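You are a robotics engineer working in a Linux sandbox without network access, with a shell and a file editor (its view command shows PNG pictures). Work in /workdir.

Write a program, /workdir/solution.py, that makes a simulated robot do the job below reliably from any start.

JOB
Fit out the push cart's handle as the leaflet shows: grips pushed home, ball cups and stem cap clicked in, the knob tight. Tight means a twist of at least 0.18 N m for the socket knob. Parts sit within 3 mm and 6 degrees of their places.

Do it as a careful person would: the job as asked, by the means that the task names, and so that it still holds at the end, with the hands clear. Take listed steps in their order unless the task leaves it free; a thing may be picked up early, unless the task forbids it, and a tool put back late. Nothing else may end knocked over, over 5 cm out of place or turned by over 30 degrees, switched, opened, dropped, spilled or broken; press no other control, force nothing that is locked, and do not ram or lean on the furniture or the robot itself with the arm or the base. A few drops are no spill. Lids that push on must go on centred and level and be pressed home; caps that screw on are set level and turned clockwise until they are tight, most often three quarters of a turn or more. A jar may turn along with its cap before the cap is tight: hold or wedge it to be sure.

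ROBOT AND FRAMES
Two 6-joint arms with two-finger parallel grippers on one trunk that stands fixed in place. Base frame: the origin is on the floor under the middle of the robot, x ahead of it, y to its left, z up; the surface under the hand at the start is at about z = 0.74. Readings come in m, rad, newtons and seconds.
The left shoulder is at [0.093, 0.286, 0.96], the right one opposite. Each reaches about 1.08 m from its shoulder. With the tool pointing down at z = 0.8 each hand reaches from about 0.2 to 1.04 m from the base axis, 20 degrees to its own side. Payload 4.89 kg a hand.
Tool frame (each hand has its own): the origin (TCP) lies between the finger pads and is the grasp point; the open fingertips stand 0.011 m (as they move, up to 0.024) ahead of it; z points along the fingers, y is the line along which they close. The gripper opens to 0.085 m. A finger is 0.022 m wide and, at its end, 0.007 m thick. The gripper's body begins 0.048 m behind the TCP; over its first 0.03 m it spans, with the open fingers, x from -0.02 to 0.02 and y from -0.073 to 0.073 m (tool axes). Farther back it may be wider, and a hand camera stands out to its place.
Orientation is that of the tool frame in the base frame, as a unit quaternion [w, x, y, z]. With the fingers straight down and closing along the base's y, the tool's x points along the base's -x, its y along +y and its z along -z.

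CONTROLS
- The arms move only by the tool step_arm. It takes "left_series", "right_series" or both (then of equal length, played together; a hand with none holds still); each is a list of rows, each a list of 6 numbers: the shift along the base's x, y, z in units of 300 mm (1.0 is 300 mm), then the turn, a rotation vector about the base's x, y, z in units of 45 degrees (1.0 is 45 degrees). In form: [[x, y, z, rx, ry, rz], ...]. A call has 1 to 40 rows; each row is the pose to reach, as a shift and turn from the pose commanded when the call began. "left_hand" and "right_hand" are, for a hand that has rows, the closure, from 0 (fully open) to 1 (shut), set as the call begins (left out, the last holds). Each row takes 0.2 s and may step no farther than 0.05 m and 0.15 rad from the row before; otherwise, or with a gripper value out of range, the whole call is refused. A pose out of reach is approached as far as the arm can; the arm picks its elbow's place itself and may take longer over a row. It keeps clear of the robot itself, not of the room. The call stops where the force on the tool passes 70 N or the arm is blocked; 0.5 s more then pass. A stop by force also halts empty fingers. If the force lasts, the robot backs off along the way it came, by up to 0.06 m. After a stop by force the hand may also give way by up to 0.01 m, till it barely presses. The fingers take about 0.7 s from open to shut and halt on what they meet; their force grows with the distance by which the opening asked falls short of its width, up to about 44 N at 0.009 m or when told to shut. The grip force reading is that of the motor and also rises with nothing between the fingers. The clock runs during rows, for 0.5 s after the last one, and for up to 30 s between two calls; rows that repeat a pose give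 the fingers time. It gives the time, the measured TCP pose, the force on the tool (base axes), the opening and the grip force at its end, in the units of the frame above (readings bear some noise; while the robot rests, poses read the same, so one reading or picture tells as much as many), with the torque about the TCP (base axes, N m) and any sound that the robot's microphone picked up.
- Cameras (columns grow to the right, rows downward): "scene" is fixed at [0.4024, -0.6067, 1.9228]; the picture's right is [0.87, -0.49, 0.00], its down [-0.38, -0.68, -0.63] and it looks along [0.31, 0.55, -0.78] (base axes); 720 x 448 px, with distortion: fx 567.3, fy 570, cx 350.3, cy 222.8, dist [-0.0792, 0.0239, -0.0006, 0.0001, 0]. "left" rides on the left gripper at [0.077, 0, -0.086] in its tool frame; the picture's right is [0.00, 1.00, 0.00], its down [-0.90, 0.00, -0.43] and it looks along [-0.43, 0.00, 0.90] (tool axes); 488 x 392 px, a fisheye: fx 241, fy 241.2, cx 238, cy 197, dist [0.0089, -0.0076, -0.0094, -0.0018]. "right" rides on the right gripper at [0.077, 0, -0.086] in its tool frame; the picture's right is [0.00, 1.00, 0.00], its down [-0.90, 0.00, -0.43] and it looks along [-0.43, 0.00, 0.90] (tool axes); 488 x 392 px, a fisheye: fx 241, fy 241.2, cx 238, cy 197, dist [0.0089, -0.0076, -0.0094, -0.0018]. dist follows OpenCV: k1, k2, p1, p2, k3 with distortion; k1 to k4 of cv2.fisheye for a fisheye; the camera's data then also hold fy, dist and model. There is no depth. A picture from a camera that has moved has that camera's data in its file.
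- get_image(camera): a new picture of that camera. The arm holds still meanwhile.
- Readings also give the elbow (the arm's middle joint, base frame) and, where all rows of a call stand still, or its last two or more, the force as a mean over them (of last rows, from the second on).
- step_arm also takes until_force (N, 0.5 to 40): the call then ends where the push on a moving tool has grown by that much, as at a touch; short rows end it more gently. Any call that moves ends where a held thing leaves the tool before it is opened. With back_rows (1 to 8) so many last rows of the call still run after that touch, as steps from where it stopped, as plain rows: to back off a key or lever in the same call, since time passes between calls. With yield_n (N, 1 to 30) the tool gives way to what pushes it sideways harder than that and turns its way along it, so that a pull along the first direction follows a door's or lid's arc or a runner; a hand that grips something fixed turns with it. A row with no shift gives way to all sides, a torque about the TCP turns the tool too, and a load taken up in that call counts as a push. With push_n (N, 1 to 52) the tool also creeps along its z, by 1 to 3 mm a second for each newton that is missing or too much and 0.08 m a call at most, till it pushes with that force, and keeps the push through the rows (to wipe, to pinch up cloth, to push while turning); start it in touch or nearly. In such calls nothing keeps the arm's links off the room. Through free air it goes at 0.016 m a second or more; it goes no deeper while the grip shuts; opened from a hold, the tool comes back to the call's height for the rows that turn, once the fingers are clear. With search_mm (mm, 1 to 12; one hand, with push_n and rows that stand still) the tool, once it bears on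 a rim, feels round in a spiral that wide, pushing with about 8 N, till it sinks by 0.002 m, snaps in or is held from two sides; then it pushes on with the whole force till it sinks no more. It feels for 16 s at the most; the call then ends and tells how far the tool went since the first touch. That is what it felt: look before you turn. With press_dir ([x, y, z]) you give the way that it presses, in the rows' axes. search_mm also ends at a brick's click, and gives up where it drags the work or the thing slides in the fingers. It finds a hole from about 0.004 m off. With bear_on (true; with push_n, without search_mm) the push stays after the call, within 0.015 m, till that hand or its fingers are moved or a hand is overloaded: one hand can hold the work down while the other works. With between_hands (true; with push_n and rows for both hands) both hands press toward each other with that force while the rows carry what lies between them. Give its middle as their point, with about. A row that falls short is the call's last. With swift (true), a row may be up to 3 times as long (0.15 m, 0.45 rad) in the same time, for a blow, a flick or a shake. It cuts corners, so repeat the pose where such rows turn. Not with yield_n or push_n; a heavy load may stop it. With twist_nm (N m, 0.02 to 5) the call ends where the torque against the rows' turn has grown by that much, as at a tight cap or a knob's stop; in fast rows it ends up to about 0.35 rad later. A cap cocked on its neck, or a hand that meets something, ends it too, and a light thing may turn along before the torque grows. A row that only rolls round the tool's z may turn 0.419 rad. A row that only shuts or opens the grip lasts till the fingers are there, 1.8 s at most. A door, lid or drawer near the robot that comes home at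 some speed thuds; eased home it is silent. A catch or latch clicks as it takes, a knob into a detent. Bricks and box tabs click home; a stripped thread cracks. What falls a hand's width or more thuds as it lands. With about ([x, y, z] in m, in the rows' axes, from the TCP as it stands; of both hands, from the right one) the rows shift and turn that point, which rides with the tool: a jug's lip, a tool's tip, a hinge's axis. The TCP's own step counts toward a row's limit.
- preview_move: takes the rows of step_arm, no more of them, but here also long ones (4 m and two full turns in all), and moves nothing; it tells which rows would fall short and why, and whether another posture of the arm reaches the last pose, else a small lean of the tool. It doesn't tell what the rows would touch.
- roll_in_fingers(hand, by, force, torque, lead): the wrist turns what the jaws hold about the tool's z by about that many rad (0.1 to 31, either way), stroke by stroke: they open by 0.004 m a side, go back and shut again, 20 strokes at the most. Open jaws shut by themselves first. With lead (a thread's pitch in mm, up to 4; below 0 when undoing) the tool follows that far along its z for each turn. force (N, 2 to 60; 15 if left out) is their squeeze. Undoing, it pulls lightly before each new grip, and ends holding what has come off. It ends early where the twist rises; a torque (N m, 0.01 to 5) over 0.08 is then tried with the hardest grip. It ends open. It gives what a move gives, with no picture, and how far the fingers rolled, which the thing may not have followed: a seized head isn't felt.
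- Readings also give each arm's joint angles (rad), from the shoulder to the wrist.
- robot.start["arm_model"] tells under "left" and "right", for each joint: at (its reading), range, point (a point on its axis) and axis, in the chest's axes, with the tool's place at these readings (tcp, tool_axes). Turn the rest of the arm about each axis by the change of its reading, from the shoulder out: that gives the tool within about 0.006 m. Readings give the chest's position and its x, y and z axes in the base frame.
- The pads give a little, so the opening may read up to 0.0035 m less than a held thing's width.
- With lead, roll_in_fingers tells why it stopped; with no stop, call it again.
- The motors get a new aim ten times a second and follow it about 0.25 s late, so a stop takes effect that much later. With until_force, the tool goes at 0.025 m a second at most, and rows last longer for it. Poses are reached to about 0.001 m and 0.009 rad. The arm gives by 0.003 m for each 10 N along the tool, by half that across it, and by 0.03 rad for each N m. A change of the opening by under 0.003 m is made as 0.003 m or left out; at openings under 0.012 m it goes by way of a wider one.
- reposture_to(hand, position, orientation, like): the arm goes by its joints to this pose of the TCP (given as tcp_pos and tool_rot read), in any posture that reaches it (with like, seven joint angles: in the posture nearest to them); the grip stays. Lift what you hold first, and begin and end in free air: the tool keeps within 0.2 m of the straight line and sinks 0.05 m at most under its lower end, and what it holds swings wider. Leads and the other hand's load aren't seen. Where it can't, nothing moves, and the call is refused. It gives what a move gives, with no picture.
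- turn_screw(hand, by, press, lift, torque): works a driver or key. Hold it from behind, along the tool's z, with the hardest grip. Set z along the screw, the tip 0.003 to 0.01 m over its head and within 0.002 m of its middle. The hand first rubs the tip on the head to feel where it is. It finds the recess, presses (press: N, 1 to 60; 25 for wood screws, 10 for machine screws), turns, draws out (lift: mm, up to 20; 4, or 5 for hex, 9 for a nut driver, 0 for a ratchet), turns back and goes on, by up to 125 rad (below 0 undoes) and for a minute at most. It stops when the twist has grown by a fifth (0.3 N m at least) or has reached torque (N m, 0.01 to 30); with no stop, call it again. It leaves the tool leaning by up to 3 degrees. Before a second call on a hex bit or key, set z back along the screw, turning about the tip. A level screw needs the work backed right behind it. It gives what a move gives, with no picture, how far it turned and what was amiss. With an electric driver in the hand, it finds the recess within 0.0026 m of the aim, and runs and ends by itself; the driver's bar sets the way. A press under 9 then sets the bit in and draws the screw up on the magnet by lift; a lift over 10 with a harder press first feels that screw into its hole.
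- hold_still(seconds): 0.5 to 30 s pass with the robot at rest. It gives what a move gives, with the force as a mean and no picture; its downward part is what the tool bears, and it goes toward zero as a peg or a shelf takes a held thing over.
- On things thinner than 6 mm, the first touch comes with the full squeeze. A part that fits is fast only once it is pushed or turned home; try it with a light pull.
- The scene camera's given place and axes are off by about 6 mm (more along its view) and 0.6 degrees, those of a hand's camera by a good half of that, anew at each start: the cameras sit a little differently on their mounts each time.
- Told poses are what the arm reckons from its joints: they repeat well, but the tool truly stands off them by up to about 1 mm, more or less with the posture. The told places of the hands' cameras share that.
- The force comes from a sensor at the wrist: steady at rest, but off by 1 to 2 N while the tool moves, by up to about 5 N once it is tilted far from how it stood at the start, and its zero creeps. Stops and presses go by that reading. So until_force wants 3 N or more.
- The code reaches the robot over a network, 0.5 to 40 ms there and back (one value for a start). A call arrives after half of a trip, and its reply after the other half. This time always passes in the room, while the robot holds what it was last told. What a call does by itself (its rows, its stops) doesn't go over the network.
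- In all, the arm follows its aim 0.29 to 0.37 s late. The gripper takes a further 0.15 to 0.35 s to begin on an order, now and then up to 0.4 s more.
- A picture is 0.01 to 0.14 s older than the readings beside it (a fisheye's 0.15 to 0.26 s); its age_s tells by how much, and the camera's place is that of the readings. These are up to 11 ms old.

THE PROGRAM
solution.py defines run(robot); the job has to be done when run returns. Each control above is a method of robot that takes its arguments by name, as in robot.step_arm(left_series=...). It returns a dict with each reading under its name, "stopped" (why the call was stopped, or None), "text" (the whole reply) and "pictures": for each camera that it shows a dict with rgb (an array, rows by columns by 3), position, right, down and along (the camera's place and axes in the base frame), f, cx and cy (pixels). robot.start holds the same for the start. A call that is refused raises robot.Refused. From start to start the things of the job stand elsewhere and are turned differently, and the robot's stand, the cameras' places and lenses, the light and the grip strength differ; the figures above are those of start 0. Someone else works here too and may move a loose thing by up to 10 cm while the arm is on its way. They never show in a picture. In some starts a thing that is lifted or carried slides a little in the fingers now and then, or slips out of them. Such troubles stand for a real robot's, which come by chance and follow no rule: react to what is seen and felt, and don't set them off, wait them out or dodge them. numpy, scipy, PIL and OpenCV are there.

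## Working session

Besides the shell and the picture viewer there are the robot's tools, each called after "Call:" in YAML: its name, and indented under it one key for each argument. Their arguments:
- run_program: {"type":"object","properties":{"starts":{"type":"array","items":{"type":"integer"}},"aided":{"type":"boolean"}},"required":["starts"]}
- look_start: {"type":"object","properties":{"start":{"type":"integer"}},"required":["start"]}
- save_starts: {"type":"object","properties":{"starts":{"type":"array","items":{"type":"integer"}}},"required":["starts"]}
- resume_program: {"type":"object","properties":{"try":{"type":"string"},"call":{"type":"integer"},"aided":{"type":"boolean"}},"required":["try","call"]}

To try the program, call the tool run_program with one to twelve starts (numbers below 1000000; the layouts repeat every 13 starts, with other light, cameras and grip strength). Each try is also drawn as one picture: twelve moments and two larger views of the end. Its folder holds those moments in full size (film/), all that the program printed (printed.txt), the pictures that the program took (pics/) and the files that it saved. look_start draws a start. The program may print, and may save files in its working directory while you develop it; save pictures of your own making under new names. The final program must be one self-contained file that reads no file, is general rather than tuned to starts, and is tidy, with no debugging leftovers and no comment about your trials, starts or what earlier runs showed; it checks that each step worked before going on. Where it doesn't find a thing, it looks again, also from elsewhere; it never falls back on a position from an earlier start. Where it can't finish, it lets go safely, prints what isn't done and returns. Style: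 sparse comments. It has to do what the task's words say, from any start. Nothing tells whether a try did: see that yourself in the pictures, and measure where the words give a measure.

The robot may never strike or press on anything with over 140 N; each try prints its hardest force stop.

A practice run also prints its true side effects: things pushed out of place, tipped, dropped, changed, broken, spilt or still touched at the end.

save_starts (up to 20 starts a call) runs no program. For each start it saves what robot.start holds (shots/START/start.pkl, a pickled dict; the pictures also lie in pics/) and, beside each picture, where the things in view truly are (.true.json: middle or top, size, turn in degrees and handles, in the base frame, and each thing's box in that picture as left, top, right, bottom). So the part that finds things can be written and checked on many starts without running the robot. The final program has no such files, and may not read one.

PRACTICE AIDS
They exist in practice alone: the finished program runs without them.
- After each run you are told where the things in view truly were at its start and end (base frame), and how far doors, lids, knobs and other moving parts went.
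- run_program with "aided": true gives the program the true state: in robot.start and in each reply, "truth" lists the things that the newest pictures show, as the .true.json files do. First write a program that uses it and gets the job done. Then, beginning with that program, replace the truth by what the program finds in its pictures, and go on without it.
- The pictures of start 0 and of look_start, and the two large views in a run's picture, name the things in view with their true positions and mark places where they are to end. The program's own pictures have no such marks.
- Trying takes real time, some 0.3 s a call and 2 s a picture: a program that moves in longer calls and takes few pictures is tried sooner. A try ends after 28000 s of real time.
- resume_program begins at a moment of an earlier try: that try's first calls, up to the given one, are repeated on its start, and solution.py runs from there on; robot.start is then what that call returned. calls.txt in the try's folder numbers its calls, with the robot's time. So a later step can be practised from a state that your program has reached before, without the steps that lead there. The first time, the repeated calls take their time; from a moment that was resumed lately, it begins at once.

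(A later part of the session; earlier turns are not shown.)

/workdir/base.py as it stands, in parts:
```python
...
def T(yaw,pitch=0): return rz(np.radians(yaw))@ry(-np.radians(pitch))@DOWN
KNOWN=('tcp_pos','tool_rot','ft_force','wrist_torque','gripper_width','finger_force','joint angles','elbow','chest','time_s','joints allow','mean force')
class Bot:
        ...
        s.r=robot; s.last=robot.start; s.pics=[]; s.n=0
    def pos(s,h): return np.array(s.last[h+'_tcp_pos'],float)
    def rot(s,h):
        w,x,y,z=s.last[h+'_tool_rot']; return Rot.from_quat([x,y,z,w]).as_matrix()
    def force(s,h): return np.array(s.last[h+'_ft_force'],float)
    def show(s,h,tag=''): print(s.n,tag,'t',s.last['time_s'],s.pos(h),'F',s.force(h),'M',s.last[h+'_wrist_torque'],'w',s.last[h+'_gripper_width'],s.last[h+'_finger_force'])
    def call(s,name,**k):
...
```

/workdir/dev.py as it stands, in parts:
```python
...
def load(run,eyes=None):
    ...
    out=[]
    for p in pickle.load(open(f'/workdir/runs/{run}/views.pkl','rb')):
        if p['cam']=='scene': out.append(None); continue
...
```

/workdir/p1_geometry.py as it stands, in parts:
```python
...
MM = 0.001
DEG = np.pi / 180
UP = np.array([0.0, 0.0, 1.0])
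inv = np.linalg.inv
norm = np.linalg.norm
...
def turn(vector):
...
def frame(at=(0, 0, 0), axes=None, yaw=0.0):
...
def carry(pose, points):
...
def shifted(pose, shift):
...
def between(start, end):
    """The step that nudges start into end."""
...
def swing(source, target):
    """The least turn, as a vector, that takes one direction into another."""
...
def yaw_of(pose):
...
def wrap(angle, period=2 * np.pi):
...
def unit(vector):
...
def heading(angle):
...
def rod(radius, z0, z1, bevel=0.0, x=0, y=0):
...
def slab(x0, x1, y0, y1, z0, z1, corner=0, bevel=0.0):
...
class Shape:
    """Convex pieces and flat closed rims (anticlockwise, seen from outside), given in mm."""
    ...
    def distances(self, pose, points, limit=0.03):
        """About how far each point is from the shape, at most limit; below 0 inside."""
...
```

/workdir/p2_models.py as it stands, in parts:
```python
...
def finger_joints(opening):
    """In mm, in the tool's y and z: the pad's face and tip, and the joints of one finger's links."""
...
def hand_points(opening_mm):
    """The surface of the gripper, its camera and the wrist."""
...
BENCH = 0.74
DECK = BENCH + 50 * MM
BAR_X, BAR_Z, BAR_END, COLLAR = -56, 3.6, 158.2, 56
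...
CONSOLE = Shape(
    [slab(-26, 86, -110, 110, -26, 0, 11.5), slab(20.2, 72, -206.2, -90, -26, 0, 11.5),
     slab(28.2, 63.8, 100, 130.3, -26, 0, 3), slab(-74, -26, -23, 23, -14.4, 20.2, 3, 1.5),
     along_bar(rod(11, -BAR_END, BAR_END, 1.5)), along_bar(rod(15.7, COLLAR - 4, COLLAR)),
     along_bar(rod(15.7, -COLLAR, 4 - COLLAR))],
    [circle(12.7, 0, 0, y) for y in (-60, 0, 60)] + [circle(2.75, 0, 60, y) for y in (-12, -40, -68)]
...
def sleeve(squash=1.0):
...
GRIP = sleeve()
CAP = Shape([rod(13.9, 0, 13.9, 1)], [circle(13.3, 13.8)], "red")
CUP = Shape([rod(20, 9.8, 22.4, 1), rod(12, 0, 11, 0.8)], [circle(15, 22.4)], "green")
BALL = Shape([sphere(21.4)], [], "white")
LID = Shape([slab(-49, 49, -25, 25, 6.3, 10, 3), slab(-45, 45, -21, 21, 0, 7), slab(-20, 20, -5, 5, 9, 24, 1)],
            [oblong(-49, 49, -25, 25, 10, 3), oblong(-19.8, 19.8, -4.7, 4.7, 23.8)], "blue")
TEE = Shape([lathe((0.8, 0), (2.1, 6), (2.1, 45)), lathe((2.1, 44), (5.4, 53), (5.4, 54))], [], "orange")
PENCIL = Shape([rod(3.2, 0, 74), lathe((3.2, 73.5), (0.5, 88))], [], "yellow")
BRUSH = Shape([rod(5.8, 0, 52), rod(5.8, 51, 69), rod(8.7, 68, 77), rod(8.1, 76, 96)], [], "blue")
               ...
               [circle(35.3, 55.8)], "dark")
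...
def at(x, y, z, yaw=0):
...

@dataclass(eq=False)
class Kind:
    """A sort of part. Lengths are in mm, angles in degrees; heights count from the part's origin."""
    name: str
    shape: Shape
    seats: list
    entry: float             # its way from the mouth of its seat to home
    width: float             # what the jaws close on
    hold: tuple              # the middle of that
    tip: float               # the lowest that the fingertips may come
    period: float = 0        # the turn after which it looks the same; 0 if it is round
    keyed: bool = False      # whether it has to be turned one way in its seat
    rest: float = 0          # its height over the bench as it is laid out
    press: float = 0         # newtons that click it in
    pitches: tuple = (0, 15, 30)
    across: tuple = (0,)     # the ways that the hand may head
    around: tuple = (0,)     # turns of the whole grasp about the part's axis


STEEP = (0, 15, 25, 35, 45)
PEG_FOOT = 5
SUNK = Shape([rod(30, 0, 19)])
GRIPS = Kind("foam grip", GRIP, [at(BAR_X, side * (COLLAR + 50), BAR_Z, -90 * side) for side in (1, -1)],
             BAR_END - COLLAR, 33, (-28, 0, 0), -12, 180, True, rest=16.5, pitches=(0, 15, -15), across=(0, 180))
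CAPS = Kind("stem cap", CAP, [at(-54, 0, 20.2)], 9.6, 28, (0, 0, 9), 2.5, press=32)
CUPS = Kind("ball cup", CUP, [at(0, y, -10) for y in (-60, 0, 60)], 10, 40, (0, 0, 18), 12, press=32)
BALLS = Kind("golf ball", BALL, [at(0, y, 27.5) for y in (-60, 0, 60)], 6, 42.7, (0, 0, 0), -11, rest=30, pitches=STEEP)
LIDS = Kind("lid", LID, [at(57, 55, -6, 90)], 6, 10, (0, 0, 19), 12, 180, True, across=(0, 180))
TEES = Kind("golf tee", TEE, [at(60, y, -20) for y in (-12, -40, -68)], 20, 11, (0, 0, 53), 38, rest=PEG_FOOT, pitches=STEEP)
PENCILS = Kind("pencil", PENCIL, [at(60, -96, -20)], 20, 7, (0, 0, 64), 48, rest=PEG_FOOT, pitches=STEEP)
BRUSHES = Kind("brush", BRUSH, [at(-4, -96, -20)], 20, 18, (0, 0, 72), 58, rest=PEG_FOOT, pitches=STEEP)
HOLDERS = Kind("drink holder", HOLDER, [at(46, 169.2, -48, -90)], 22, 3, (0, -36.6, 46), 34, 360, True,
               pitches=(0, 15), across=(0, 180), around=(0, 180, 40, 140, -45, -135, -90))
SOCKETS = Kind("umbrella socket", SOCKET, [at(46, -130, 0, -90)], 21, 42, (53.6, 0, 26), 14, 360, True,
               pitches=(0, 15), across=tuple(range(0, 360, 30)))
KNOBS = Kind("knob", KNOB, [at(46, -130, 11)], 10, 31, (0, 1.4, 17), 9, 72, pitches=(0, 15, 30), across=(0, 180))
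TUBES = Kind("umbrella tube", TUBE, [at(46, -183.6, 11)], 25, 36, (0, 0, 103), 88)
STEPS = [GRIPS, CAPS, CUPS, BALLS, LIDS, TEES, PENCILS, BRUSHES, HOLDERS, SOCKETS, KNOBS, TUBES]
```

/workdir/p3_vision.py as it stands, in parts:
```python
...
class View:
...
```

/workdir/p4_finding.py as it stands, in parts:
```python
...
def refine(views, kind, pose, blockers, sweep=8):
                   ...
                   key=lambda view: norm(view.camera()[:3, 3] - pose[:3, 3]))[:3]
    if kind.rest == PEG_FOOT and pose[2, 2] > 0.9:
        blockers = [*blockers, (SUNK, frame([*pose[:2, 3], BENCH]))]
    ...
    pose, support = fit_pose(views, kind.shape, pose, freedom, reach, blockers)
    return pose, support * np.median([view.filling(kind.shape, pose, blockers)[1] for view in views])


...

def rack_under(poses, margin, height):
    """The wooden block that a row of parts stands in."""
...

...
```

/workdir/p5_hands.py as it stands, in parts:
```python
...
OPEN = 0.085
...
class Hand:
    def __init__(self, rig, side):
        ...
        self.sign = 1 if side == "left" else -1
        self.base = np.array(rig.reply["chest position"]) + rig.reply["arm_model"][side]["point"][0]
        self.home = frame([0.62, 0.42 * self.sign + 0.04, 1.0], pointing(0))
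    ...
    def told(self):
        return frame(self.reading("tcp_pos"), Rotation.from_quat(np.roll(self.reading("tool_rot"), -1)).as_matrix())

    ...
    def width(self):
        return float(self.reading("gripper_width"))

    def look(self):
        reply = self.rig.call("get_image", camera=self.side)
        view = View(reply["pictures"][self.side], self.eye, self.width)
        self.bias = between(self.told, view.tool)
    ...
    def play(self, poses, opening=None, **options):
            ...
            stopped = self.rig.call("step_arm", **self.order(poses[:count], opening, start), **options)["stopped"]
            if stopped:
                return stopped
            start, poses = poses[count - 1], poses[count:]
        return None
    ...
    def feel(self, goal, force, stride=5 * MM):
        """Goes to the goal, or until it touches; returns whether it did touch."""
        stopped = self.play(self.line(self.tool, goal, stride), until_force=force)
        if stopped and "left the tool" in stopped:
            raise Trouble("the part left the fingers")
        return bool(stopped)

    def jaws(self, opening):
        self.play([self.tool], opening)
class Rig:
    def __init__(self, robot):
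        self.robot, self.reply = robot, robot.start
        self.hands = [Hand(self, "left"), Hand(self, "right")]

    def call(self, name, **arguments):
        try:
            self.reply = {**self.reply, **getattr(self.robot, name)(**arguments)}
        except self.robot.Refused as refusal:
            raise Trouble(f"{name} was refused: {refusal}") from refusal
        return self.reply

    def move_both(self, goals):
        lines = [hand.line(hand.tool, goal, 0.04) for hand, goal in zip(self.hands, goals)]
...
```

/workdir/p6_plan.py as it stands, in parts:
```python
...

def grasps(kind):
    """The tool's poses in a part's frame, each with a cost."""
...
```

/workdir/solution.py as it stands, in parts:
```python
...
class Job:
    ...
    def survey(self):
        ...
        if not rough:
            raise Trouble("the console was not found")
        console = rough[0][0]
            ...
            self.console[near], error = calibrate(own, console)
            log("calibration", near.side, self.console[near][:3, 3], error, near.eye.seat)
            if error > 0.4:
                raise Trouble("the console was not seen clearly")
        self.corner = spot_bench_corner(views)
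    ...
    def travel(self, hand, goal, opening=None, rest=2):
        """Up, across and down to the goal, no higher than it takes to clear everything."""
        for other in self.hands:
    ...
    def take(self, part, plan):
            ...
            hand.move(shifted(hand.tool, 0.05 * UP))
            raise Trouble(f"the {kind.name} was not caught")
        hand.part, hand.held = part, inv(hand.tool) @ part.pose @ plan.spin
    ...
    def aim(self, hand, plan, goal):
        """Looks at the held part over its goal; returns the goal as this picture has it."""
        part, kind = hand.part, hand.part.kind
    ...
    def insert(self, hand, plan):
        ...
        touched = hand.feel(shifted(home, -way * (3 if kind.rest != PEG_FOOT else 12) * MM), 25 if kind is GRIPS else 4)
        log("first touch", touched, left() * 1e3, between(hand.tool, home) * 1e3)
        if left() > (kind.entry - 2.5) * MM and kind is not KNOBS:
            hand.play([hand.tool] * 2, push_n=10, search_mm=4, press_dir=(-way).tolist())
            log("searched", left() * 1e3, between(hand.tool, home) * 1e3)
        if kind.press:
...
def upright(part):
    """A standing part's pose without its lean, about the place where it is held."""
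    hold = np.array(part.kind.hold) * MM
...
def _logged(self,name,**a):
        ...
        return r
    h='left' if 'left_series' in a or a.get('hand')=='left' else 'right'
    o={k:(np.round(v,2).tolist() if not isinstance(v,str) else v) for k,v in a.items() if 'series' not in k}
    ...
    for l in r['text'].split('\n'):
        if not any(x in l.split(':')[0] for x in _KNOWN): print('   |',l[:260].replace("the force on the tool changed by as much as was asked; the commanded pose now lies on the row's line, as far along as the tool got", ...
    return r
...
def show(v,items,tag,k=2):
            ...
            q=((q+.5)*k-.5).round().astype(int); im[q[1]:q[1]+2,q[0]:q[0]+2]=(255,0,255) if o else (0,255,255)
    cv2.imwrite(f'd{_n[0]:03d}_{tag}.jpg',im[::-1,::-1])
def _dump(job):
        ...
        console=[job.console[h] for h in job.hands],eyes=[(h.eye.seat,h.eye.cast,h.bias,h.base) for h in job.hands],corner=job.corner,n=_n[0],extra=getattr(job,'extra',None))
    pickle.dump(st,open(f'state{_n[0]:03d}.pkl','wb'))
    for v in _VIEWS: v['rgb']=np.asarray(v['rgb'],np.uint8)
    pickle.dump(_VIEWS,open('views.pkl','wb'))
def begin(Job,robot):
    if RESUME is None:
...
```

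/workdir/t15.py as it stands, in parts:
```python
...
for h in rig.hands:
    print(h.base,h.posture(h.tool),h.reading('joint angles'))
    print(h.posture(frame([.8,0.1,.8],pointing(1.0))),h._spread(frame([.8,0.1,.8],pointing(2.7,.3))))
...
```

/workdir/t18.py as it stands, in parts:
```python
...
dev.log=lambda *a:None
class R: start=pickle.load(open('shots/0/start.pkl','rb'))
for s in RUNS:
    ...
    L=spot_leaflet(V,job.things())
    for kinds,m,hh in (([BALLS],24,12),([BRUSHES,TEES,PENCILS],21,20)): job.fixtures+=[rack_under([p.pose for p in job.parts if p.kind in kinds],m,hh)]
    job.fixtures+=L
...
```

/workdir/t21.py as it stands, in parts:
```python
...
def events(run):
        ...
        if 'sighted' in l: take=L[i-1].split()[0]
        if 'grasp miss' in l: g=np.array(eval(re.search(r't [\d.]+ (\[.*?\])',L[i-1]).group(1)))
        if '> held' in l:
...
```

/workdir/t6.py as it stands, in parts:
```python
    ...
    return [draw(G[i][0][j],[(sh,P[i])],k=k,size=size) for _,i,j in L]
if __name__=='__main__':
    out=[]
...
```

```bash
cd /workdir && python3 - <<'E'
s=open('p2_models.py').read()
a=s.index('@dataclass(eq=False)\nclass Kind')
s=s[:a]+'''@dataclass(eq=False)
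class Kind:
    """A sort of part. Lengths are in mm, angles in degrees; heights count from the part's origin."""
    name: str
    shape: Shape
    seats: list
    entry: float             # its way from the mouth of its seat to home
    width: float             # what the jaws close on
    hold: tuple              # the middle of that
    tip: float               # the lowest that the fingertips may come
    period: float = 0        # the turn after which it looks the same; 0 if it is round
    keyed: bool = False      # whether it has to be turned one way in its seat
    rest: float = 0          # its height over the bench as it is laid out
    pitches: tuple = (0, 15, 30)
    across: tuple = (0,)     # the ways that the hand may head
    around: tuple = (0,)     # turns of the whole grasp about the part's axis
    along: tuple = (0,)      # shifts of the whole grasp along the part's x


STEEP = (0, 15, 25, 35, 45)
SUNK = Shape([rod(30, 0, 19)])
GRIPS = Kind("foam grip", GRIP, [at(BAR_X, side * (COLLAR + 50), BAR_Z, -90 * side) for side in (1, -1)],
             BAR_END - COLLAR, 33, (-20, 0, 0), -12, 180, True, rest=16.5, pitches=(0, 15, -15), across=(0, 180),
             along=(0, -14, 18))
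CAPS = Kind("stem cap", CAP, [at(-54, 0, 20.2)], 9.6, 28, (0, 0, 9), 2.5)
CUPS = Kind("ball cup", CUP, [at(0, y, -10) for y in (-60, 0, 60)], 10, 39.5, (0, 0, 18), 12)
BALLS = Kind("golf ball", BALL, [at(0, y, 27.3) for y in (0, -60, 60)], 6, 42.7, (0, 0, 0), -11, rest=30, pitches=STEEP)
LIDS = Kind("lid", LID, [at(57, 55, -6.5, 90)], 6.5, 10, (0, 0, 19), 12, 180, True, across=(0, 180))
TEES = Kind("golf tee", TEE, [at(60, y, -22) for y in (-12, -40, -68)], 22, 10.8, (0, 0, 53), 38, rest=5, pitches=STEEP)
PENCILS = Kind("pencil", PENCIL, [at(60, -96, -22)], 22, 7, (0, 0, 64), 48, rest=5, pitches=STEEP)
BRUSHES = Kind("brush", BRUSH, [at(-4, -96, -22)], 22, 17.6, (0, 0, 72), 58, rest=5, pitches=STEEP)
HOLDERS = Kind("drink holder", HOLDER, [at(46, 169.2, -48, -90)], 22, 4.4, (0, -36, 46), 34, 360, True,
               pitches=(0, 15), across=(0, 180), around=(0, 180, 40, 140, -45, -135, -90))
SOCKETS = Kind("umbrella socket", SOCKET, [at(46, -130, 0, -90)], 21, 42, (54, 0, 26), 14, 360, True,
               pitches=(0, 15), across=tuple(range(0, 360, 30)))
KNOBS = Kind("knob", KNOB, [at(46, -130, 12)], 9, 31.6, (0, 1.2, 17), 9, 72, across=(0, 180))
TUBES = Kind("umbrella tube", TUBE, [at(46, -184, 12)], 24, 35.6, (0, 0, 103), 88)
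STEPS = [GRIPS, CAPS, CUPS, BALLS, LIDS, TEES, PENCILS, BRUSHES, HOLDERS, SOCKETS, KNOBS, TUBES]
PEGS = (TEES, PENCILS, BRUSHES)
RACKED = PEGS + (BALLS,)
'''
open('p2_models.py','w').write(s)
s=open('p4_finding.py').read()
s=s.replace("if kind.rest == PEG_FOOT and pose[2, 2] > 0.9:","if kind in PEGS and pose[2, 2] > 0.9:")
s=s.replace('''    return pose, support * np.median([view.filling(kind.shape, pose, blockers)[1] for view in views])
''','''    coloured = np.median([view.filling(kind.shape, pose, blockers)[1] for view in views])
    return pose, support * max(coloured, ramp(support, 0.55, 0.95))
''')
s=s.replace('''def rack_under(''','''def refit_held(view, kind, held, blockers):
    """A part's pose in the tool, which is kept close to held unless it has clearly slid; and how well it fits."""
    shape = sleeve(view.opening / (kind.width * MM)) if kind is GRIPS else kind.shape
    pivot = held[:3, :3] @ kind.hold * MM
    rest = {"rx": 0.5 if kind is TEES else 0.2, **({"rz": 0.3} if kind.period else {})}

    def fitted(start, sweep, **sizes):
        return fit_pose([view], shape, start, steps(pivot, **sizes, **rest), sweep, blockers, held=True)

    def settled(start):
        return fitted(start, (3,), y=0.5, x=0.25, z=0.12, ry=0.8 if kind is TEES else 0.1)

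    best = settled(held)
    if kind in PEGS:
        ways = [UP, -UP, -view.tool[2, :3]]
        rivals = [lambda: max((settled(shifted(held, way * far * MM)) for way in ways for far in range(3, 16, 2)),
                              key=lambda fit: fit[1])]
    else:
        rivals = [lambda: fitted(held, (15, 15), x=1, z=1, y=0.5, ry=0.3),
                  lambda: fitted(held, (11, 11, 9), x=1, z=1, ry=1.5, y=0.5)]
    for rival in rivals:
        if best[1] < 0.78:
            best = max(best, (pose := rival())[:1] + (pose[1] - 0.14,), key=lambda fit: fit[1])
    return best


def rack_under(''')
s=s.replace('''            best = max(best, (pose := rival())[:1] + (pose[1] - 0.14,), key=lambda fit: fit[1])
''','''            slid = rival()
            best = slid if slid[1] > best[1] + 0.14 else best
''')
open('p4_finding.py','w').write(s)

s=open('p5_hands.py').read()
s=s.replace('''        self.hands = [Hand(self, "left"), Hand(self, "right")]

    def call(self, name, **arguments):
        try:
            self.reply = {**self.reply, **getattr(self.robot, name)(**arguments)}
        except self.robot.Refused as refusal:
            raise Trouble(f"{name} was refused: {refusal}") from refusal
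''','''        self.hands = [Hand(self, "left"), Hand(self, "right")]
        self.snaps = 0

    def call(self, name, **arguments):
        try:
            self.reply = {**self.reply, **getattr(self.robot, name)(**arguments)}
        except self.robot.Refused as refusal:
            raise Trouble(f"{name} was refused: {refusal}") from refusal
        self.snaps += any(line.startswith("heard") and "snap" in line for line in self.reply["text"].splitlines())
''')
s=s.replace('''            if stopped:
                return stopped
''','''            if stopped and "left the tool" in stopped:
                raise Trouble("the part left the fingers")
            if stopped:
                return stopped
''')
s=s.replace('''        stopped = self.play(self.line(self.tool, goal, stride), until_force=force)
        if stopped and "left the tool" in stopped:
            raise Trouble("the part left the fingers")
        return bool(stopped)
''','''        return bool(self.play(self.line(self.tool, goal, stride), until_force=force))

    def press(self, way, force, rows=8, **options):
        self.play([self.tool] * rows, push_n=force, press_dir=way.tolist(), **options)
''')
open('p5_hands.py','w').write(s)

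s=open('p6_plan.py').read()
a=s.index('def grasps(kind)')
s=s[:a]+'''def grasps(kind, pitches):
    """The tool's poses in a part's frame, each with a cost."""
    ahead = finger_joints(kind.width * MM)[1]
    for pitch, across, around, along in itertools.product(pitches, kind.across, kind.around, kind.along):
        axes = pointing(across * DEG, pitch * DEG)
        beyond = (kind.hold[2] - kind.tip - 11 * abs(np.sin(pitch * DEG))) / np.cos(pitch * DEG)
        point = np.add(kind.hold, [along, 0, 0]) + (beyond - ahead) * axes[:, 2]
        cost = abs(pitch) / 30 + 0.05 * kind.around.index(around) + 0.3 * kind.along.index(along)
        yield frame(yaw=around * DEG) @ frame(point * MM, axes), cost + 0.6 * abs(np.cos(across * DEG)) * (kind is SOCKETS)


def way_out(kind, seat):
    return -seat[:3, 0] if kind is GRIPS else UP


def lane(kind, seat):
    """A part's poses on its way into its seat."""
    return [shifted(seat, way_out(kind, seat) * out * MM) for out in np.arange(0, kind.entry + 22, 14)]


def best_of(hand, options, room_of):
    """Of triples of a cost, a label and a tool pose, the one that the hand reaches most easily and with room."""
    ranked = []
    for cost, label, pose in options:
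        if all(map(hand.reaches, raised(pose, 0, 70))):
            _, stretch, roll, _ = hand.posture(pose)
            ranked.append((cost + 0.25 * abs(roll) + 10 * max(stretch - 0.76, 0), label, pose))
    best = (np.inf, None, -np.inf)
    for cost, label, pose in sorted(ranked, key=lambda entry: entry[0]):
        if cost < best[0]:
            room = room_of(label, pose)
            cost += 300 * max(ROOMY - room, 0)
            if room > TIGHT and cost < best[0]:
                best = (cost, label, room)
    return best


def plan_move(hands, part, goals, things, seating):
    """The best way to take a part to a goal, which is given for each hand; None if there is none."""
    kind, best = part.kind, None
    width = kind.width * MM
    pitches = (0,) if seating and kind is KNOBS else kind.pitches
    turns = [(0.5 * kind.keyed * abs(wrap(yaw_of(spin), (kind.period or 1) * DEG)), spin) for spin in spins(0)]
    turns = turns[:1] if seating and kind.keyed else turns
    for grasp, cost in sorted(grasps(kind, pitches), key=lambda entry: entry[1]):
        for hand in hands:
            if best and best.cost <= cost:
                return best

            def room_to_take(label, pose):
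                return hand_room(raised(pose, 0, 12, 25, 45), label[1], things) - (label[1] < width + 0.01) * MM

            def room_to_put(goal, pose):
                route = [place @ grasp for place in lane(kind, goal)] if seating else [pose]
                return hand_room(route + raised(route[-1], 20, 45) + raised(pose, 20), width + 6 * MM, things)

            takes = [(0, (spin, width + spare * MM), part.pose @ spin @ grasp)
                     for spin in spins(kind.period) for spare in (16, 8)]
            take_cost, take, take_room = best_of(hand, takes, room_to_take)
            if take is None:
                continue
            puts = [(extra, goals[hand] @ spin, goals[hand] @ spin @ grasp) for extra, spin in turns]
            put_cost, goal, _ = best_of(hand, puts, room_to_put)
            total = cost + take_cost + put_cost
            if goal is not None and (best is None or total < best.cost):
                best = Plan(hand, grasp, take[0], goal, take[1], take_room, total)
    return best


def crowding(part, plan, others, gap):
    """The other parts that come within gap of the hand or the part as it is taken and seated."""
    kind, route = part.kind, lane(part.kind, plan.goal)
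    sweeps = [(hand_points(round(plan.opening / MM)), raised(part.pose @ plan.spin @ plan.grasp, 0, 12, 25, 45)),
              (hand_points(round(kind.width + 6)), [pose @ plan.grasp for pose in route]),
              (kind.shape.skin(4 * MM), route)]
    return [other for other in others
            if any(clearance(points, poses, [(other.kind.shape, other.pose)]) < gap for points, poses in sweeps)]


def way_clear(part, tool, opening, things):
    """The level shift that draws a part out from under whatever overhangs it."""
    skin = part.kind.shape.skin(4 * MM)
    needed = min(clearance(skin, [part.pose], things) - 0.5 * MM, TIGHT)

    def overhead(shift):
        return clearance(skin, raised(shifted(part.pose, shift), 6, 14, 22, 32, 45), things)

    if overhead(np.zeros(3)) > needed:
        return np.zeros(3)
    for far, angle in itertools.product(range(10, 91, 10), range(0, 360, 20)):
        path = [heading(angle * DEG) * gone * MM + 2 * MM * UP for gone in range(5, far + 1, 5)]
        if overhead(path[-1]) > 4 * MM and clearance(skin, [shifted(part.pose, gone) for gone in path], things) > needed \\
                and hand_room([shifted(tool, gone) for gone in path], opening, things) > TIGHT:
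            return path[-1]
    return np.zeros(3)


def stroke_start(hand, seat, grasp, things):
    """The knob's pose from which a clockwise stroke of one lobe leaves the fingers the most room."""
    poses = [seat @ frame(yaw=-angle * DEG) for angle in range(0, 360, 6)]
    rooms = [hand_room([pose @ grasp], (KNOBS.width + 8) * MM, things) - 0.001 * abs(hand.posture(pose @ grasp)[2])
             if hand.reaches(pose @ grasp) else -1 for pose in poses]
    return poses[np.argmax([np.roll(rooms, -k)[:13].min() for k in range(len(poses))])]
'''
open('p6_plan.py','w').write(s)
E
cat > p7_job.py <<'E'


# ---------------------------------------------------------------- the job

FAR_CORNER = np.array([1.12, 0.6])
SEARCH_ORDER = [BALLS, LIDS, SOCKETS, CAPS, CUPS, BRUSHES, TEES, PENCILS, HOLDERS, GRIPS, TUBES, KNOBS]
GRIP_LANES = Shape([slab(BAR_X - 35, BAR_X + 35, -BAR_END - 125, BAR_END + 125, -50, 60)])
TIGHT_TWIST = 0.28


def vantage(x, y, z, yaw=0, pitch=0):
    return frame([x, y, z], pointing(yaw * DEG, pitch * DEG))


def upright(part):
    """A standing part's pose without its lean, about the place where it is held."""
    hold = np.array(part.kind.hold) * MM
    axes = turn(swing(part.pose[:3, 2], UP)) @ part.pose[:3, :3]
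    return frame(carry(part.pose, hold) - axes @ hold, axes)


class Job:
    def __init__(self, robot):
        self.rig = Rig(robot)
        self.hands = self.rig.hands
        self.parts, self.fixtures, self.console = [], [], {}
        self.corner = AREA_LOW

    def things(self, hand=None, but=(), loose=True):
        console = self.console[hand or self.hands[0]]
        return [(shape, console) for shape in (CONSOLE, BOARD, STUDS)] + self.fixtures + [
            (part.kind.shape, part.pose) for part in self.parts if part not in but and (loose or part.seated)]

    def filled(self, kinds):
        return [(kind.shape, self.console[self.hands[0]] @ seat) for kind in kinds for seat in kind.seats]

    def goals(self, seat):
        return {hand: self.console[hand] @ seat for hand in self.hands}

    # ------------------------------------------------------------ looking

    def survey(self):
        left, right = self.hands
        self.rig.move_both([vantage(0.8, 0.4, 0.97), vantage(0.8, -0.16, 0.97)])
        views = [left.look(), right.look()]
        rough = spot(views, CONSOLE, frame(DECK * UP, yaw=-45 * DEG), 90 * DEG, cell=4 * MM, most=1)
        if not rough:
            raise Trouble("the console was not found")
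        console = rough[0][0]
        close = {left: [vantage(0.03, 0.04, 0.11), vantage(0.03, 0.03, 0.1, -80), vantage(0.07, 0.03, 0.1, -10, 28),
                        vantage(-0.01, 0.11, 0.1, 70)],
                 right: [vantage(0.025, -0.075, 0.11, 10), vantage(0.01, -0.065, 0.11, 90),
                         vantage(0.07, -0.07, 0.11, 25, 28), vantage(-0.01, -0.15, 0.11, -50)]}
        wide = {left: [vantage(0.92, 0.42, 0.92, 0, 20), vantage(0.72, 0.38, 0.93)],
                right: [vantage(0.92, -0.24, 0.93, 0, 25), vantage(0.72, -0.25, 0.95, -20)]}
        for near, far in ((left, right), (right, left)):
            own = []
            for pose, other in itertools.zip_longest(close[near], wide[far]):
                goals = {near: console @ pose, far: far.tool if other is None else other}
                self.rig.move_both([goals[left], goals[right]])
                own.append(near.look())
                views += own[-1:] + ([] if other is None else [far.look()])
            self.console[near], error = calibrate(own, console)
            log("calibration", near.side, self.console[near][:3, 3], error, near.eye.seat * 1e3)
            if error > 0.4:
                raise Trouble("the console was not seen clearly")
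        self.corner = spot_bench_corner(views)
        for kind in SEARCH_ORDER:
            self.parts += [Part(kind, pose)
                           for pose in find(views, kind, self.things(), self.corner, FAR_CORNER, len(kind.seats))]
        leaflet = spot_leaflet(views, self.things())
        for kinds, margin, height in (([BALLS], 24, 12), (PEGS, 21, 20)):
            row = [part.pose for part in self.parts if part.kind in kinds]
            self.fixtures += [rack_under(row, margin, height)] if len(row) > 1 else []
        self.fixtures += leaflet
        log("found", len(self.parts))

    def sight(self, hand, part):
        """Looks at a loose part from where the hand is; returns whether it is still where it was."""
        view = hand.look()
        others = self.things(hand, [part])
        pose, quality = refine([view], part.kind, part.pose, others, 5)
        log("sighted", part.kind.name, between(part.pose, pose) * 1e3, round(quality, 2))
        show(view, [(part.kind.shape, pose)], "take")
        if quality > 0.35:
            moved, part.pose = norm(carry(pose, part.kind.shape.middle) - carry(part.pose, part.kind.shape.middle)), pose
            return moved < 5 * MM
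        self.search(part, [view])
        return False

    def search(self, part, views=()):
        """Finds a part again, near where it was or else anywhere on the bench."""
        views, near = list(views), part.pose[:2, 3]
        hand = self.hands[int(near[1] < self.console[self.hands[0]][1, 3])]
        x, y = np.clip(near + [0.02, 0], [0.68, -0.3], [0.86, 0.5])
        rounds = [([], 0.13), ([(hand, vantage(x, y, 0.95)), (hand, vantage(x, y, 0.95, -70 * hand.sign))], 0.2),
                  ([(self.hands[y < 0.09], vantage(x, y, 0.96, 0, pitch)) for y in (0.42, 0.18, -0.02, -0.24)
                    for x, pitch in ((0.72, 0), (0.9, 20))], 1.0)]
        for places, reach in rounds:
            for looker, pose in places:
                self.travel(looker, pose, OPEN)
                views.append(looker.look())
            low, high = np.maximum(near - reach, self.corner), np.minimum(near + reach, FAR_CORNER)
            found = find(views, part.kind, self.things(but=[part]), low, high) if views else []
            if found:
                part.pose = found[0]
                log("refound", part.kind.name, part.pose[:3, 3])
                return
        raise Trouble(f"the {part.kind.name} was not found")

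    # ------------------------------------------------------------ carrying

    def travel(self, hand, goal, opening=None, rest=2):
        for other in self.hands:
            if other is not hand and norm(between(other.tool, other.home)[:3]) > 0.02:
                self.hop(other, other.home)
        self.hop(hand, goal, opening, rest)

    def hop(self, hand, goal, opening=None, rest=0):
        """Up, across and down to the goal, no higher than it takes to clear everything."""
        start = hand.tool
        points = hand_points(round(max(hand.width, opening or 0) / MM))[::2]
        if hand.part:
            points = np.vstack([points, carry(hand.held, hand.part.kind.shape.skin(4 * MM))])
        things = self.things(hand, [hand.part])
        for height in np.arange(np.clip(min(start[2, 3], goal[2, 3]), 0.8, 1.0), 1.05, 0.015):
            up, over = (shifted(pose, max(height - pose[2, 3], 0) * UP) for pose in (start, goal))
            if clearance(points, [up] + hand.line(up, over, 0.02), things, 0.022) > (0.02 if hand.part else 0.012):
                break
        hand.move(up, over, goal, opening=opening, stride=0.03 if hand.part else 0.045, rest=rest)

    def take(self, part, plan):
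        hand, kind = plan.hand, part.kind
        grasp = upright(part) @ plan.spin @ plan.grasp
        top = carry(part.pose, kind.shape.points)[:, 2].max()
        self.travel(hand, shifted(grasp, max(top + 0.036 - grasp[2, 3], 0.03) * UP), plan.opening)
        if not self.sight(hand, part):
            raise Trouble(f"the {kind.name} has moved")
        grasp = upright(part) @ plan.spin @ plan.grasp
        above = shifted(grasp, (hand.tool[2, 3] - grasp[2, 3] - 0.006) * UP)
        hand.move(above)
        caught = not hand.feel(grasp, 6, 0.01)
        if caught:
            hand.jaws(26 * MM if kind is GRIPS else 0)
            log("grasp miss", between(hand.tool, grasp) * 1e3, hand.width)
            caught = abs(hand.width / MM - (30 if kind is GRIPS else kind.width)) < 2.8
        if not caught:
            hand.jaws(plan.opening)
            hand.move(above)
            raise Trouble(f"the {kind.name} was not caught")
        hand.part, hand.held = part, inv(hand.tool) @ part.pose @ plan.spin
        hand.held[1, 3] -= (inv(hand.tool) @ grasp)[1, 3]
        note("grasped", hand)
        if kind not in RACKED:
            shift = way_clear(part, hand.tool, hand.width, self.things(hand, [part]))
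            if shift.any():
                log("drawing out", shift * 1e3)
                hand.move(shifted(hand.tool, 2 * MM * UP), shifted(hand.tool, shift), stride=0.01)
        hand.move(shifted(hand.tool, 0.024 * UP), stride=0.012)

    def check_hold(self, hand):
        """Looks how the part sits in the fingers; returns the picture and how well the part was seen."""
        view, part = hand.look(), hand.part
        held, support = refit_held(view, part.kind, hand.held, self.things(hand, [part]))
        log("held", between(hand.held, held) * 1e3, round(support, 2))
        note("aim", hand)
        hand.held = held
        return view, support

    def let_go(self, hand):
        part = hand.part
        part.pose, hand.part = hand.tool @ hand.held, None
        hand.jaws((part.kind.width + 6) * MM)
        hand.move(*raised(hand.tool, 15, 45), stride=0.02, rest=2)

    def set_down(self, hand, goal):
        """Stands the held part on the bench or back in its rack."""
        self.travel(hand, shifted(goal, 0.035 * UP) @ inv(hand.held))
        view, _ = self.check_hold(hand)
        show(view, [(hand.part.kind.shape, view.tool @ hand.held)], "down")
        hand.move(shifted(goal, 0.025 * UP) @ inv(hand.held))
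        hand.feel(shifted(goal, -0.008 * UP) @ inv(hand.held), 4)
        part = hand.part
        self.let_go(hand)
        part.pose = frame([*part.pose[:2, 3], goal[2, 3]], goal[:3, :3])

    def free_places(self, part):
        """Places on the bench that stay clear of the whole job, the nearest first."""
        kind, console = part.kind, self.console[self.hands[0]]
        seat = console @ kind.seats[0]
        things = self.things(but=[part]) + self.filled(STEPS)
        if not all(other.seated for other in self.parts if other.kind is GRIPS):
            things.append((GRIP_LANES, console))
        size = norm((kind.shape.points - kind.shape.middle)[:, :2], axis=1).max()
        low = self.corner + size + 0.012
        grid = np.dstack(np.meshgrid(np.arange(low[0], 1.0, 0.015), np.arange(low[1], 0.56 - size, 0.015))).reshape(-1, 2)
        room = np.min([shape.distances(pose, np.c_[grid, np.full(len(grid), BENCH + z)], 0.1)
                       for shape, pose in things for z in (0.008, 0.03, 0.055)], 0) - size
        cost = norm(grid - part.pose[:2, 3], axis=1) + 0.5 * norm(grid - seat[:2, 3], axis=1) + 6 * np.maximum(0.04 - room, 0)
        order = [k for k in np.argsort(cost) if room[k] > 0.012]
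        axes = seat[:3, :3]
        return [frame([*(grid[k] - (axes @ kind.shape.middle)[:2]), BENCH + kind.rest * MM], axes) for k in order]

    def set_aside(self, part):
        """Moves a part to a free place from where it can be fitted."""
        kind, things = part.kind, self.things(but=[part])
        later = things + self.filled(STEPS[:STEPS.index(kind)])
        for place in self.free_places(part)[:60:4]:
            plan = plan_move(self.hands, part, dict.fromkeys(self.hands, place), things, False)
            if plan and plan_move(self.hands, Part(kind, plan.goal), self.goals(kind.seats[0]), later, True):
                log("===== aside", kind.name, plan.hand.side, plan.goal[:3, 3], round(plan.room * 1e3, 1))
                self.take(part, plan)
                self.set_down(plan.hand, plan.goal)
                return
        raise Trouble(f"there is no way to move the {kind.name} aside")

    # ------------------------------------------------------------ seating

    def aim(self, hand, goal):
        """Looks at the held part over its goal; returns the goal as this picture has it."""
        view, support = self.check_hold(hand)
        part, console = hand.part, self.console[hand]
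        held = (part.kind.shape, view.tool @ hand.held)
        seen, sure = fit_pose([view], CONSOLE, console, steps(x=0.7, y=0.7, z=0.2), (2, 2),
                              self.things(hand, [part])[3:] + [held])
        log("console", between(console, seen) * 1e3, round(sure, 2))
        show(view, [held, (CONSOLE, seen)], "aim")
        if support < 0.35:
            raise Trouble(f"the {part.kind.name} does not sit in the fingers as it should")
        return seen @ inv(console) @ goal if sure > 0.4 else goal

    def line_up(self, hand, pose):
        hand.move(pose @ inv(hand.held), stride=0.01, rest=1)
        for _ in range(2):
            if norm(between(hand.tool @ hand.held, pose)[:3]) > 0.5 * MM:
                hand.move(pose @ inv(hand.held))

    def enter(self, hand, goal):
        """Leads the held part into its seat till it bears; returns the goal as last seen."""
        kind = hand.part.kind
        way = way_out(kind, goal)
        for attempt in range(4):
            start = shifted(goal, way * (kind.entry + 12) * MM) @ inv(hand.held)
            hand.move(start, stride=0.01, rest=2) if attempt else self.travel(hand, start)
            seen = self.aim(hand, goal)
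            if kind is TEES:
                seen = shifted(seen, unit(hand.tool[:3, 0] * [1, 1, 0]) * (0, 1.8, -1.8, 0)[attempt] * MM)
            home = seen @ inv(hand.held)
            self.line_up(hand, shifted(seen, way * (kind.entry + 2.5) * MM))
            self.rig.snaps = 0
            depth = {GRIPS: kind.entry - 15}.get(kind, -6) * MM
            touched = kind is TEES and hand.feel(shifted(home, way * (kind.entry - 4) * MM), 3, 1.5 * MM)
            touched = touched or hand.feel(shifted(home, way * depth), 8 if kind is GRIPS else 4)
            log("first touch", touched, self.short(hand, seen), between(hand.tool, home) * 1e3)
            enough = {GRIPS: kind.entry - 8, KNOBS: 8.2, LIDS: 3}.get(kind, kind.entry / 2)
            if self.short(hand, seen) > enough and kind is not TEES:
                hand.press(-way, 10, 2, search_mm=4 + 2 * attempt)
                log("searched", self.short(hand, seen), between(hand.tool, home) * 1e3)
            if self.short(hand, seen) <= enough:
                return seen
            hand.move(shifted(hand.tool, way * 8 * MM), stride=0.005)
        raise Trouble(f"the {kind.name} did not go in")

    def short(self, hand, goal):
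        """How many mm the held part is from home."""
        return round(between(goal, hand.tool @ hand.held)[:3] @ way_out(hand.part.kind, goal) / MM, 2)

    def push_grip(self, hand, goal):
        way = way_out(GRIPS, goal)
        hand.jaws(0)
        log("width", hand.width)
        hand.feel(shifted(hand.tool, -way * (self.short(hand, goal) + 16) * MM), 32)
        log("pushed", self.short(hand, goal))
        hand.move(shifted(hand.tool, way * max(hand.reading("ft_force") @ way - 3, 0) * 0.3 * MM))

    def click_in(self, hand, goal):
        hand.press(-UP, 28)
        log("pressed", self.short(hand, goal), self.rig.snaps)

    def tighten(self, hand, goal, grasp):
        """Turns the knob down a lobe at a time."""
        def stroke(start, step, twist):
            poses = [start @ frame(yaw=-angle) @ grasp for angle in np.linspace(0, 72 * DEG, int(72 / step) + 1)[1:]]
            return hand.play(poses, push_n=4, twist_nm=twist)

        grasp = inv(hand.held)
        for count in range(45):
            start = frame([*goal[:2, 3], (hand.tool @ hand.held)[2, 3]], goal[:3, :3])
            stopped = stroke(start, 6, 0.1)
            log("stroke", count, self.short(hand, goal), stopped)
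            if stopped:
                break
            end = frame([*goal[:2, 3], (hand.tool @ hand.held)[2, 3]], goal[:3, :3])
            hand.jaws((KNOBS.width + 8) * MM)
            hand.move(end @ grasp)
            hand.jaws(0)
        for _ in range(14):
            now = hand.tool @ hand.held
            hand.play([now @ frame(yaw=-0.025) @ grasp] * 3)
            log("twist", round(yaw_of(inv(now) @ goal) / DEG, 1), hand.reading("wrist_torque"), hand.width)
            if abs(hand.reading("wrist_torque")[2]) > 0.4:
                break

    def seat(self, part, plan):
        hand, kind = plan.hand, part.kind
        goal = plan.goal
        if kind is KNOBS:
            goal = stroke_start(hand, goal, plan.grasp, self.things(hand, [part]))
        goal = self.enter(hand, goal)
        if kind is GRIPS:
            self.push_grip(hand, goal)
        elif kind in (CAPS, CUPS):
            self.click_in(hand, goal)
        elif kind is KNOBS:
            self.tighten(hand, goal, plan.grasp)
        self.let_go(hand)
        view = hand.look()
        others = self.things(hand, [part])
        home = part.pose if kind is KNOBS else goal
        pose, support = fit_pose([view], kind.shape, home, steps(x=0.5, y=0.5, z=0.3, rx=1, ry=1), (2, 2), others)
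        log("seated", between(home, pose) * 1e3, round(support, 2))
        show(view, [(kind.shape, pose)], "done")
        note("done", hand, part)
        part.pose, part.seated = home, True

    # ------------------------------------------------------------ the steps

    def advance(self, kind, seat):
        """Fits a part to the seat, or else moves one thing that stands in the way of that."""
        goals = self.goals(seat)
        loose = sorted((part for part in self.parts if part.kind is kind and not part.seated),
                       key=lambda part: -part.pose[1, 3] * (np.sign(seat[1, 3]) if kind is GRIPS else 1))
        movable = [part for part in self.parts if not part.seated and part.kind not in RACKED]
        for part in loose:
            others = [other for other in movable if other is not part]
            plan = plan_move(self.hands, part, goals, self.things(but=[part]), True)
            if plan and not crowding(part, plan, others, 3 * MM):
                log("=====", kind.name, plan.hand.side, round(plan.room * 1e3, 1), round(plan.cost, 2))
                self.take(part, plan)
                self.seat(part, plan)
                return True
        part = loose[0]
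        others = [other for other in movable if other is not part]
        plan = plan_move(self.hands, part, goals, self.things(but=movable + [part]), True)
        crowd = crowding(part, plan, others, ROOMY) if plan else []
        self.set_aside(crowd[0] if crowd else part)
        return False

    def free_hemmed(self):
        """Moves a part aside that earlier steps would leave too little room to pick up; returns whether none is left."""
        for part in self.parts:
            earlier = self.filled(STEPS[:STEPS.index(part.kind)])
            if part.kind not in RACKED and clearance(part.kind.shape.points, [part.pose], earlier, 0.05) < 0.045:
                plan = plan_move(self.hands, part, self.goals(part.kind.seats[0]), self.things(loose=False) + earlier, True)
                if plan is None or plan.room < 4 * MM:
                    self.set_aside(part)
                    return False
        return True

    def recover(self):
        """After a mishap: puts down what is still held, and finds again what was dropped."""
        for hand in self.hands:
            part = hand.part
            if part and hand.width / MM < part.kind.width - 2.8 - 5 * (part.kind is GRIPS):
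                part.pose, hand.part = hand.tool @ hand.held, None
                note("dropped", hand, part)
                self.search(part)
            elif part:
                hand.move(shifted(hand.tool, 0.02 * UP))
                self.set_down(hand, part.pose if part.kind in RACKED else self.free_places(part)[0])

    def persist(self, step, *arguments):
        for _ in range(8):
            try:
                self.recover()
                if step(*arguments):
                    return
            except Trouble as trouble:
                log("TROUBLE", trouble)
                if "not found" in str(trouble) or "no way" in str(trouble):
                    break
        log("GAVE UP")


def run(robot):
    job = begin(Job, robot)
    if not any(part.seated for part in job.parts):
        job.persist(job.free_hemmed)
    for kind in STEPS:
        for seat in kind.seats:
            if wanted(job, kind, seat):
                job.persist(job.advance, kind, seat)
    for hand in job.hands:
        job.hop(hand, hand.home)
    finish(job)
E
cat > hooks.py <<'E'


# ---- development hooks
import pickle, time, os, traceback
np.set_printoptions(precision=2,suppress=True,linewidth=170)
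_n=[0]; _LOG=open('log.txt','w',buffering=1); _VIEWS=[]; _NOTES=[]
def _p(*a): print(*a,file=_LOG)
def log(*a): _p('   >',*[np.round(x,4).tolist() if isinstance(x,np.ndarray) and abs(x).max()<2 and x.size==3 else x for x in a])
_call=Rig.call
_KNOWN=('tcp_pos','tool_rot','ft_force','wrist_torque','gripper_width','finger_force','joint angles','elbow','chest','time_s','joints allow','mean force')
def _logged(self,name,**a):
    r=_call(self,name,**a); _n[0]+=1
    if name=='get_image':
        _p(_n[0],'look',a['camera'])
        _VIEWS.append(dict(r['pictures'][a['camera']],cam=a['camera'],tag=str(_n[0]),w=r[a['camera']+'_gripper_width'],truth=r.get('truth')))
        return r
    h='left' if 'left_series' in a or a.get('hand')=='left' else 'right'
    o={k:(np.round(v,2).tolist() if not isinstance(v,str) else v) for k,v in a.items() if 'series' not in k and k!='press_dir'}
    _p(_n[0],h[0],len(a.get(h+'_series',[])),str(o or '').replace("'",""),'t',r['time_s'],r[h+'_tcp_pos'],'F',r[h+'_ft_force'],'M',r[h+'_wrist_torque'],'w',r[h+'_gripper_width'],r[h+'_finger_force'])
    for l in r['text'].split('\n'):
        if not any(x in l.split(':')[0] for x in _KNOWN): _p('   |',l.replace("the force on the tool changed by as much as was asked; the commanded pose now lies on the row's line, as far along as the tool got",'touch').replace('; the commanded pose is now the measured one','')[:200])
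    return r
Rig.call=_logged
def _true(kind,at):
    c=[t for t in (_VIEWS[-1]['truth'] or []) if kind.name.split()[-1] in t['name']] if _VIEWS else []
    return min(c,key=lambda t:norm(np.array(t['centre'])-at)) if c else None
def note(what,hand,part=None):
    part=part or hand.part; k=part.kind
    _NOTES.append(dict(what=what,n=_n[0],kind=k.name,side=hand.side,tool=hand.tool,held=hand.held.copy(),pose=part.pose.copy(),w=hand.width))
    if what=='aim':
        m=carry(hand.tool@hand.held,k.shape.middle); t=_true(k,m)
        if t and norm(t['centre']-m)<.04: log('TRUE slide',np.round((np.array(t['centre'])-m)@hand.tool[:3,:3]*1e3),'tilt',t['tilt'],'pitch',round(np.degrees(np.arccos(-hand.tool[2,2]))))
    if what=='done':
        t=_true(k,carry(part.pose,k.shape.middle))
        if t: log('TRUE',t['centre'],t['yaw'],t['tilt'])
def show(v,items,tag,k=2):
    im=cv2.resize(np.ascontiguousarray(v.rgb[:,:,::-1]),None,fx=k,fy=k,interpolation=cv2.INTER_CUBIC)
    im=(255*(np.clip(im,0,255)/255)**.7).astype(np.uint8)
    for shape,pose in items:
        L=Outline(v,shape,pose,spacing=3)
        for q,o in zip(L.pixels,L.outer):
            q=((q+.5)*k-.5).round().astype(int); im[q[1]:q[1]+2,q[0]:q[0]+2]=(255,0,255) if o else (0,255,255)
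    cv2.imwrite(f'd{_n[0]:03d}_{tag}.jpg',im[::-1,::-1])
def _dump(job):
    st=dict(parts=[(p.kind.name,p.pose,p.seated) for p in job.parts],fixtures=[([s.points[i]/MM for i in s.pieces],p) for s,p in job.fixtures],
        console=[job.console[h] for h in job.hands],eyes=[(h.eye.seat,h.eye.cast,h.bias,h.base) for h in job.hands],corner=job.corner,n=_n[0])
    pickle.dump(st,open(f'state{_n[0]:03d}.pkl','wb'))
    _save()
def _save():
    for v in _VIEWS: v['rgb']=np.asarray(v['rgb'],np.uint8)
    pickle.dump(_VIEWS,open('views.pkl','wb')); pickle.dump(_NOTES,open('notes.pkl','wb'))
def finish(job): _dump(job); _p('END',_n[0])
def restore(Job,robot,st):
    if 'arm_model' not in robot.start: robot.start['arm_model']={s:{'point':[[.06,y,0]]} for s,y in (('left',.42),('right',-.42))}
    job=Job(robot); K={k.name:k for k in STEPS}
    job.parts=[Part(K[n],p,s) for n,p,s in st['parts']]; job.fixtures=[(Shape(a),p) for a,p in st['fixtures']]; job.corner=st['corner']
    for h,c,e in zip(job.hands,st['console'],st['eyes']): job.console[h]=c; h.eye.seat,h.eye.cast,h.bias,h.base=e
    return job
def begin(Job,robot):
    if RESUME is None:
        job=Job(robot); job.survey(); _dump(job); _p('STATE',_n[0],'survey'); return job
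    st=pickle.loads(RESUME); _n[0]=st['n']
    return restore(Job,robot,st)
def wanted(job,kind,seat):
    if ONLY and not any(o in kind.name for o in ONLY): return False
    g=job.console[job.hands[0]]@seat
    if any(p.kind is kind and p.seated and norm(p.pose[:2,3]-g[:2,3])<.012 for p in job.parts): return False
    _dump(job); _p('STATE',_n[0],kind.name); return True
_run=run
def run(robot):
    try: _run(robot)
    except Exception:
        _p(traceback.format_exc()); _save(); raise
E
cat > t30.py <<'E'
# offline dry run of the planning logic: parts are teleported
exec(open('dev.py').read())
import types,glob
H=open('hooks.py').read(); exec(H[H.index('def restore'):H.index('def begin')])
def log(*a): print('   >',*a,flush=True)
def dry(st,tag):
    start=pickle.load(open('shots/0/start.pkl','rb'))
    job=restore(Job,types.SimpleNamespace(start=start),st)
    def take(part,plan):
        plan.hand.cur=part
        if part.kind not in RACKED:
            s=way_clear(part,part.pose@plan.spin@plan.grasp,part.kind.width*MM,job.things(but=[part]))
            if s.any(): print('      draw',part.kind.name,s)
    def set_down(hand,goal): hand.cur.pose=goal
    def seat(part,plan):
        part.pose=plan.goal; part.seated=True
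        if part.kind is KNOBS:
            th=job.things(but=[part]); g=stroke_start(plan.hand,plan.goal,plan.grasp,th)
            print('      stroke room',[round(1e3*hand_room([g@frame(yaw=-a*DEG)@plan.grasp],.0396,th),1) for a in range(0,73,12)],round(yaw_of(g@plan.grasp@frame(axes=DOWN))/DEG))
    job.take,job.set_down,job.seat=take,set_down,seat
    global log
    def log(*a):
        if a[0]!='=====' or a[3]<4: print('   >',*a,flush=True)
    t=time.time(); print('##',tag,len(job.parts))
    job.persist(job.free_hemmed)
    for kind in STEPS:
        for s in kind.seats: job.persist(job.advance,kind,s)
    print('   time',round(time.time()-t),'unseated',[p.kind.name for p in job.parts if not p.seated])
if __name__=='__main__':
  base=pickle.load(open('runs/008_start3/state023.pkl','rb'))
  for a in sys.argv[1:]:
    if a[0]=='w':
        w=pickle.load(open(f'v/world{a[1:]}.pkl','rb')); print({k:type(v) for k,v in w.items()} if isinstance(w,dict) else [type(x) for x in w]); 
    else: dry(pickle.load(open(sorted(glob.glob(f'runs/{a.replace("_","_start")}/state*.pkl'))[0],'rb')),a)
E
python3 t30.py w1 008_3 008_5 > v/o1.txt 2>&1 & python3 t30.py 008_0 008_6 > v/o2.txt 2>&1; wait; cat v/o1.txt v/o2.txt
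```

```text
{'parts': <class 'list'>, 'fixtures': <class 'list'>, 'console': <class 'list'>, 'corner': <class 'numpy.ndarray'>}
## 008_3 19
   > ===== aside knob right [ 0.8397 -0.1744  0.74  ] 7.2
      stroke room [np.float64(1.4), np.float64(7.2), np.float64(10.1), np.float64(6.9), np.float64(1.2), np.float64(2.7), np.float64(2.2)] -60
   time 12 unseated []
## 008_5 19
      stroke room [np.float64(4.3), np.float64(9.5), np.float64(10.2), np.float64(2.4), np.float64(2.0), np.float64(2.7), np.float64(1.4)] 114
   time 5 unseated []
## 008_0 19
      draw umbrella socket [ 0.0017 -0.0098  0.002 ]
      stroke room [np.float64(4.3), np.float64(9.5), np.float64(10.2), np.float64(2.4), np.float64(2.0), np.float64(2.7), np.float64(1.3)] 114
   time 11 unseated []
## 008_6 19
      stroke room [np.float64(1.4), np.float64(7.2), np.float64(10.1), np.float64(7.0), np.float64(1.2), np.float64(2.7), np.float64(2.2)] -60
   time 8 unseated []
```

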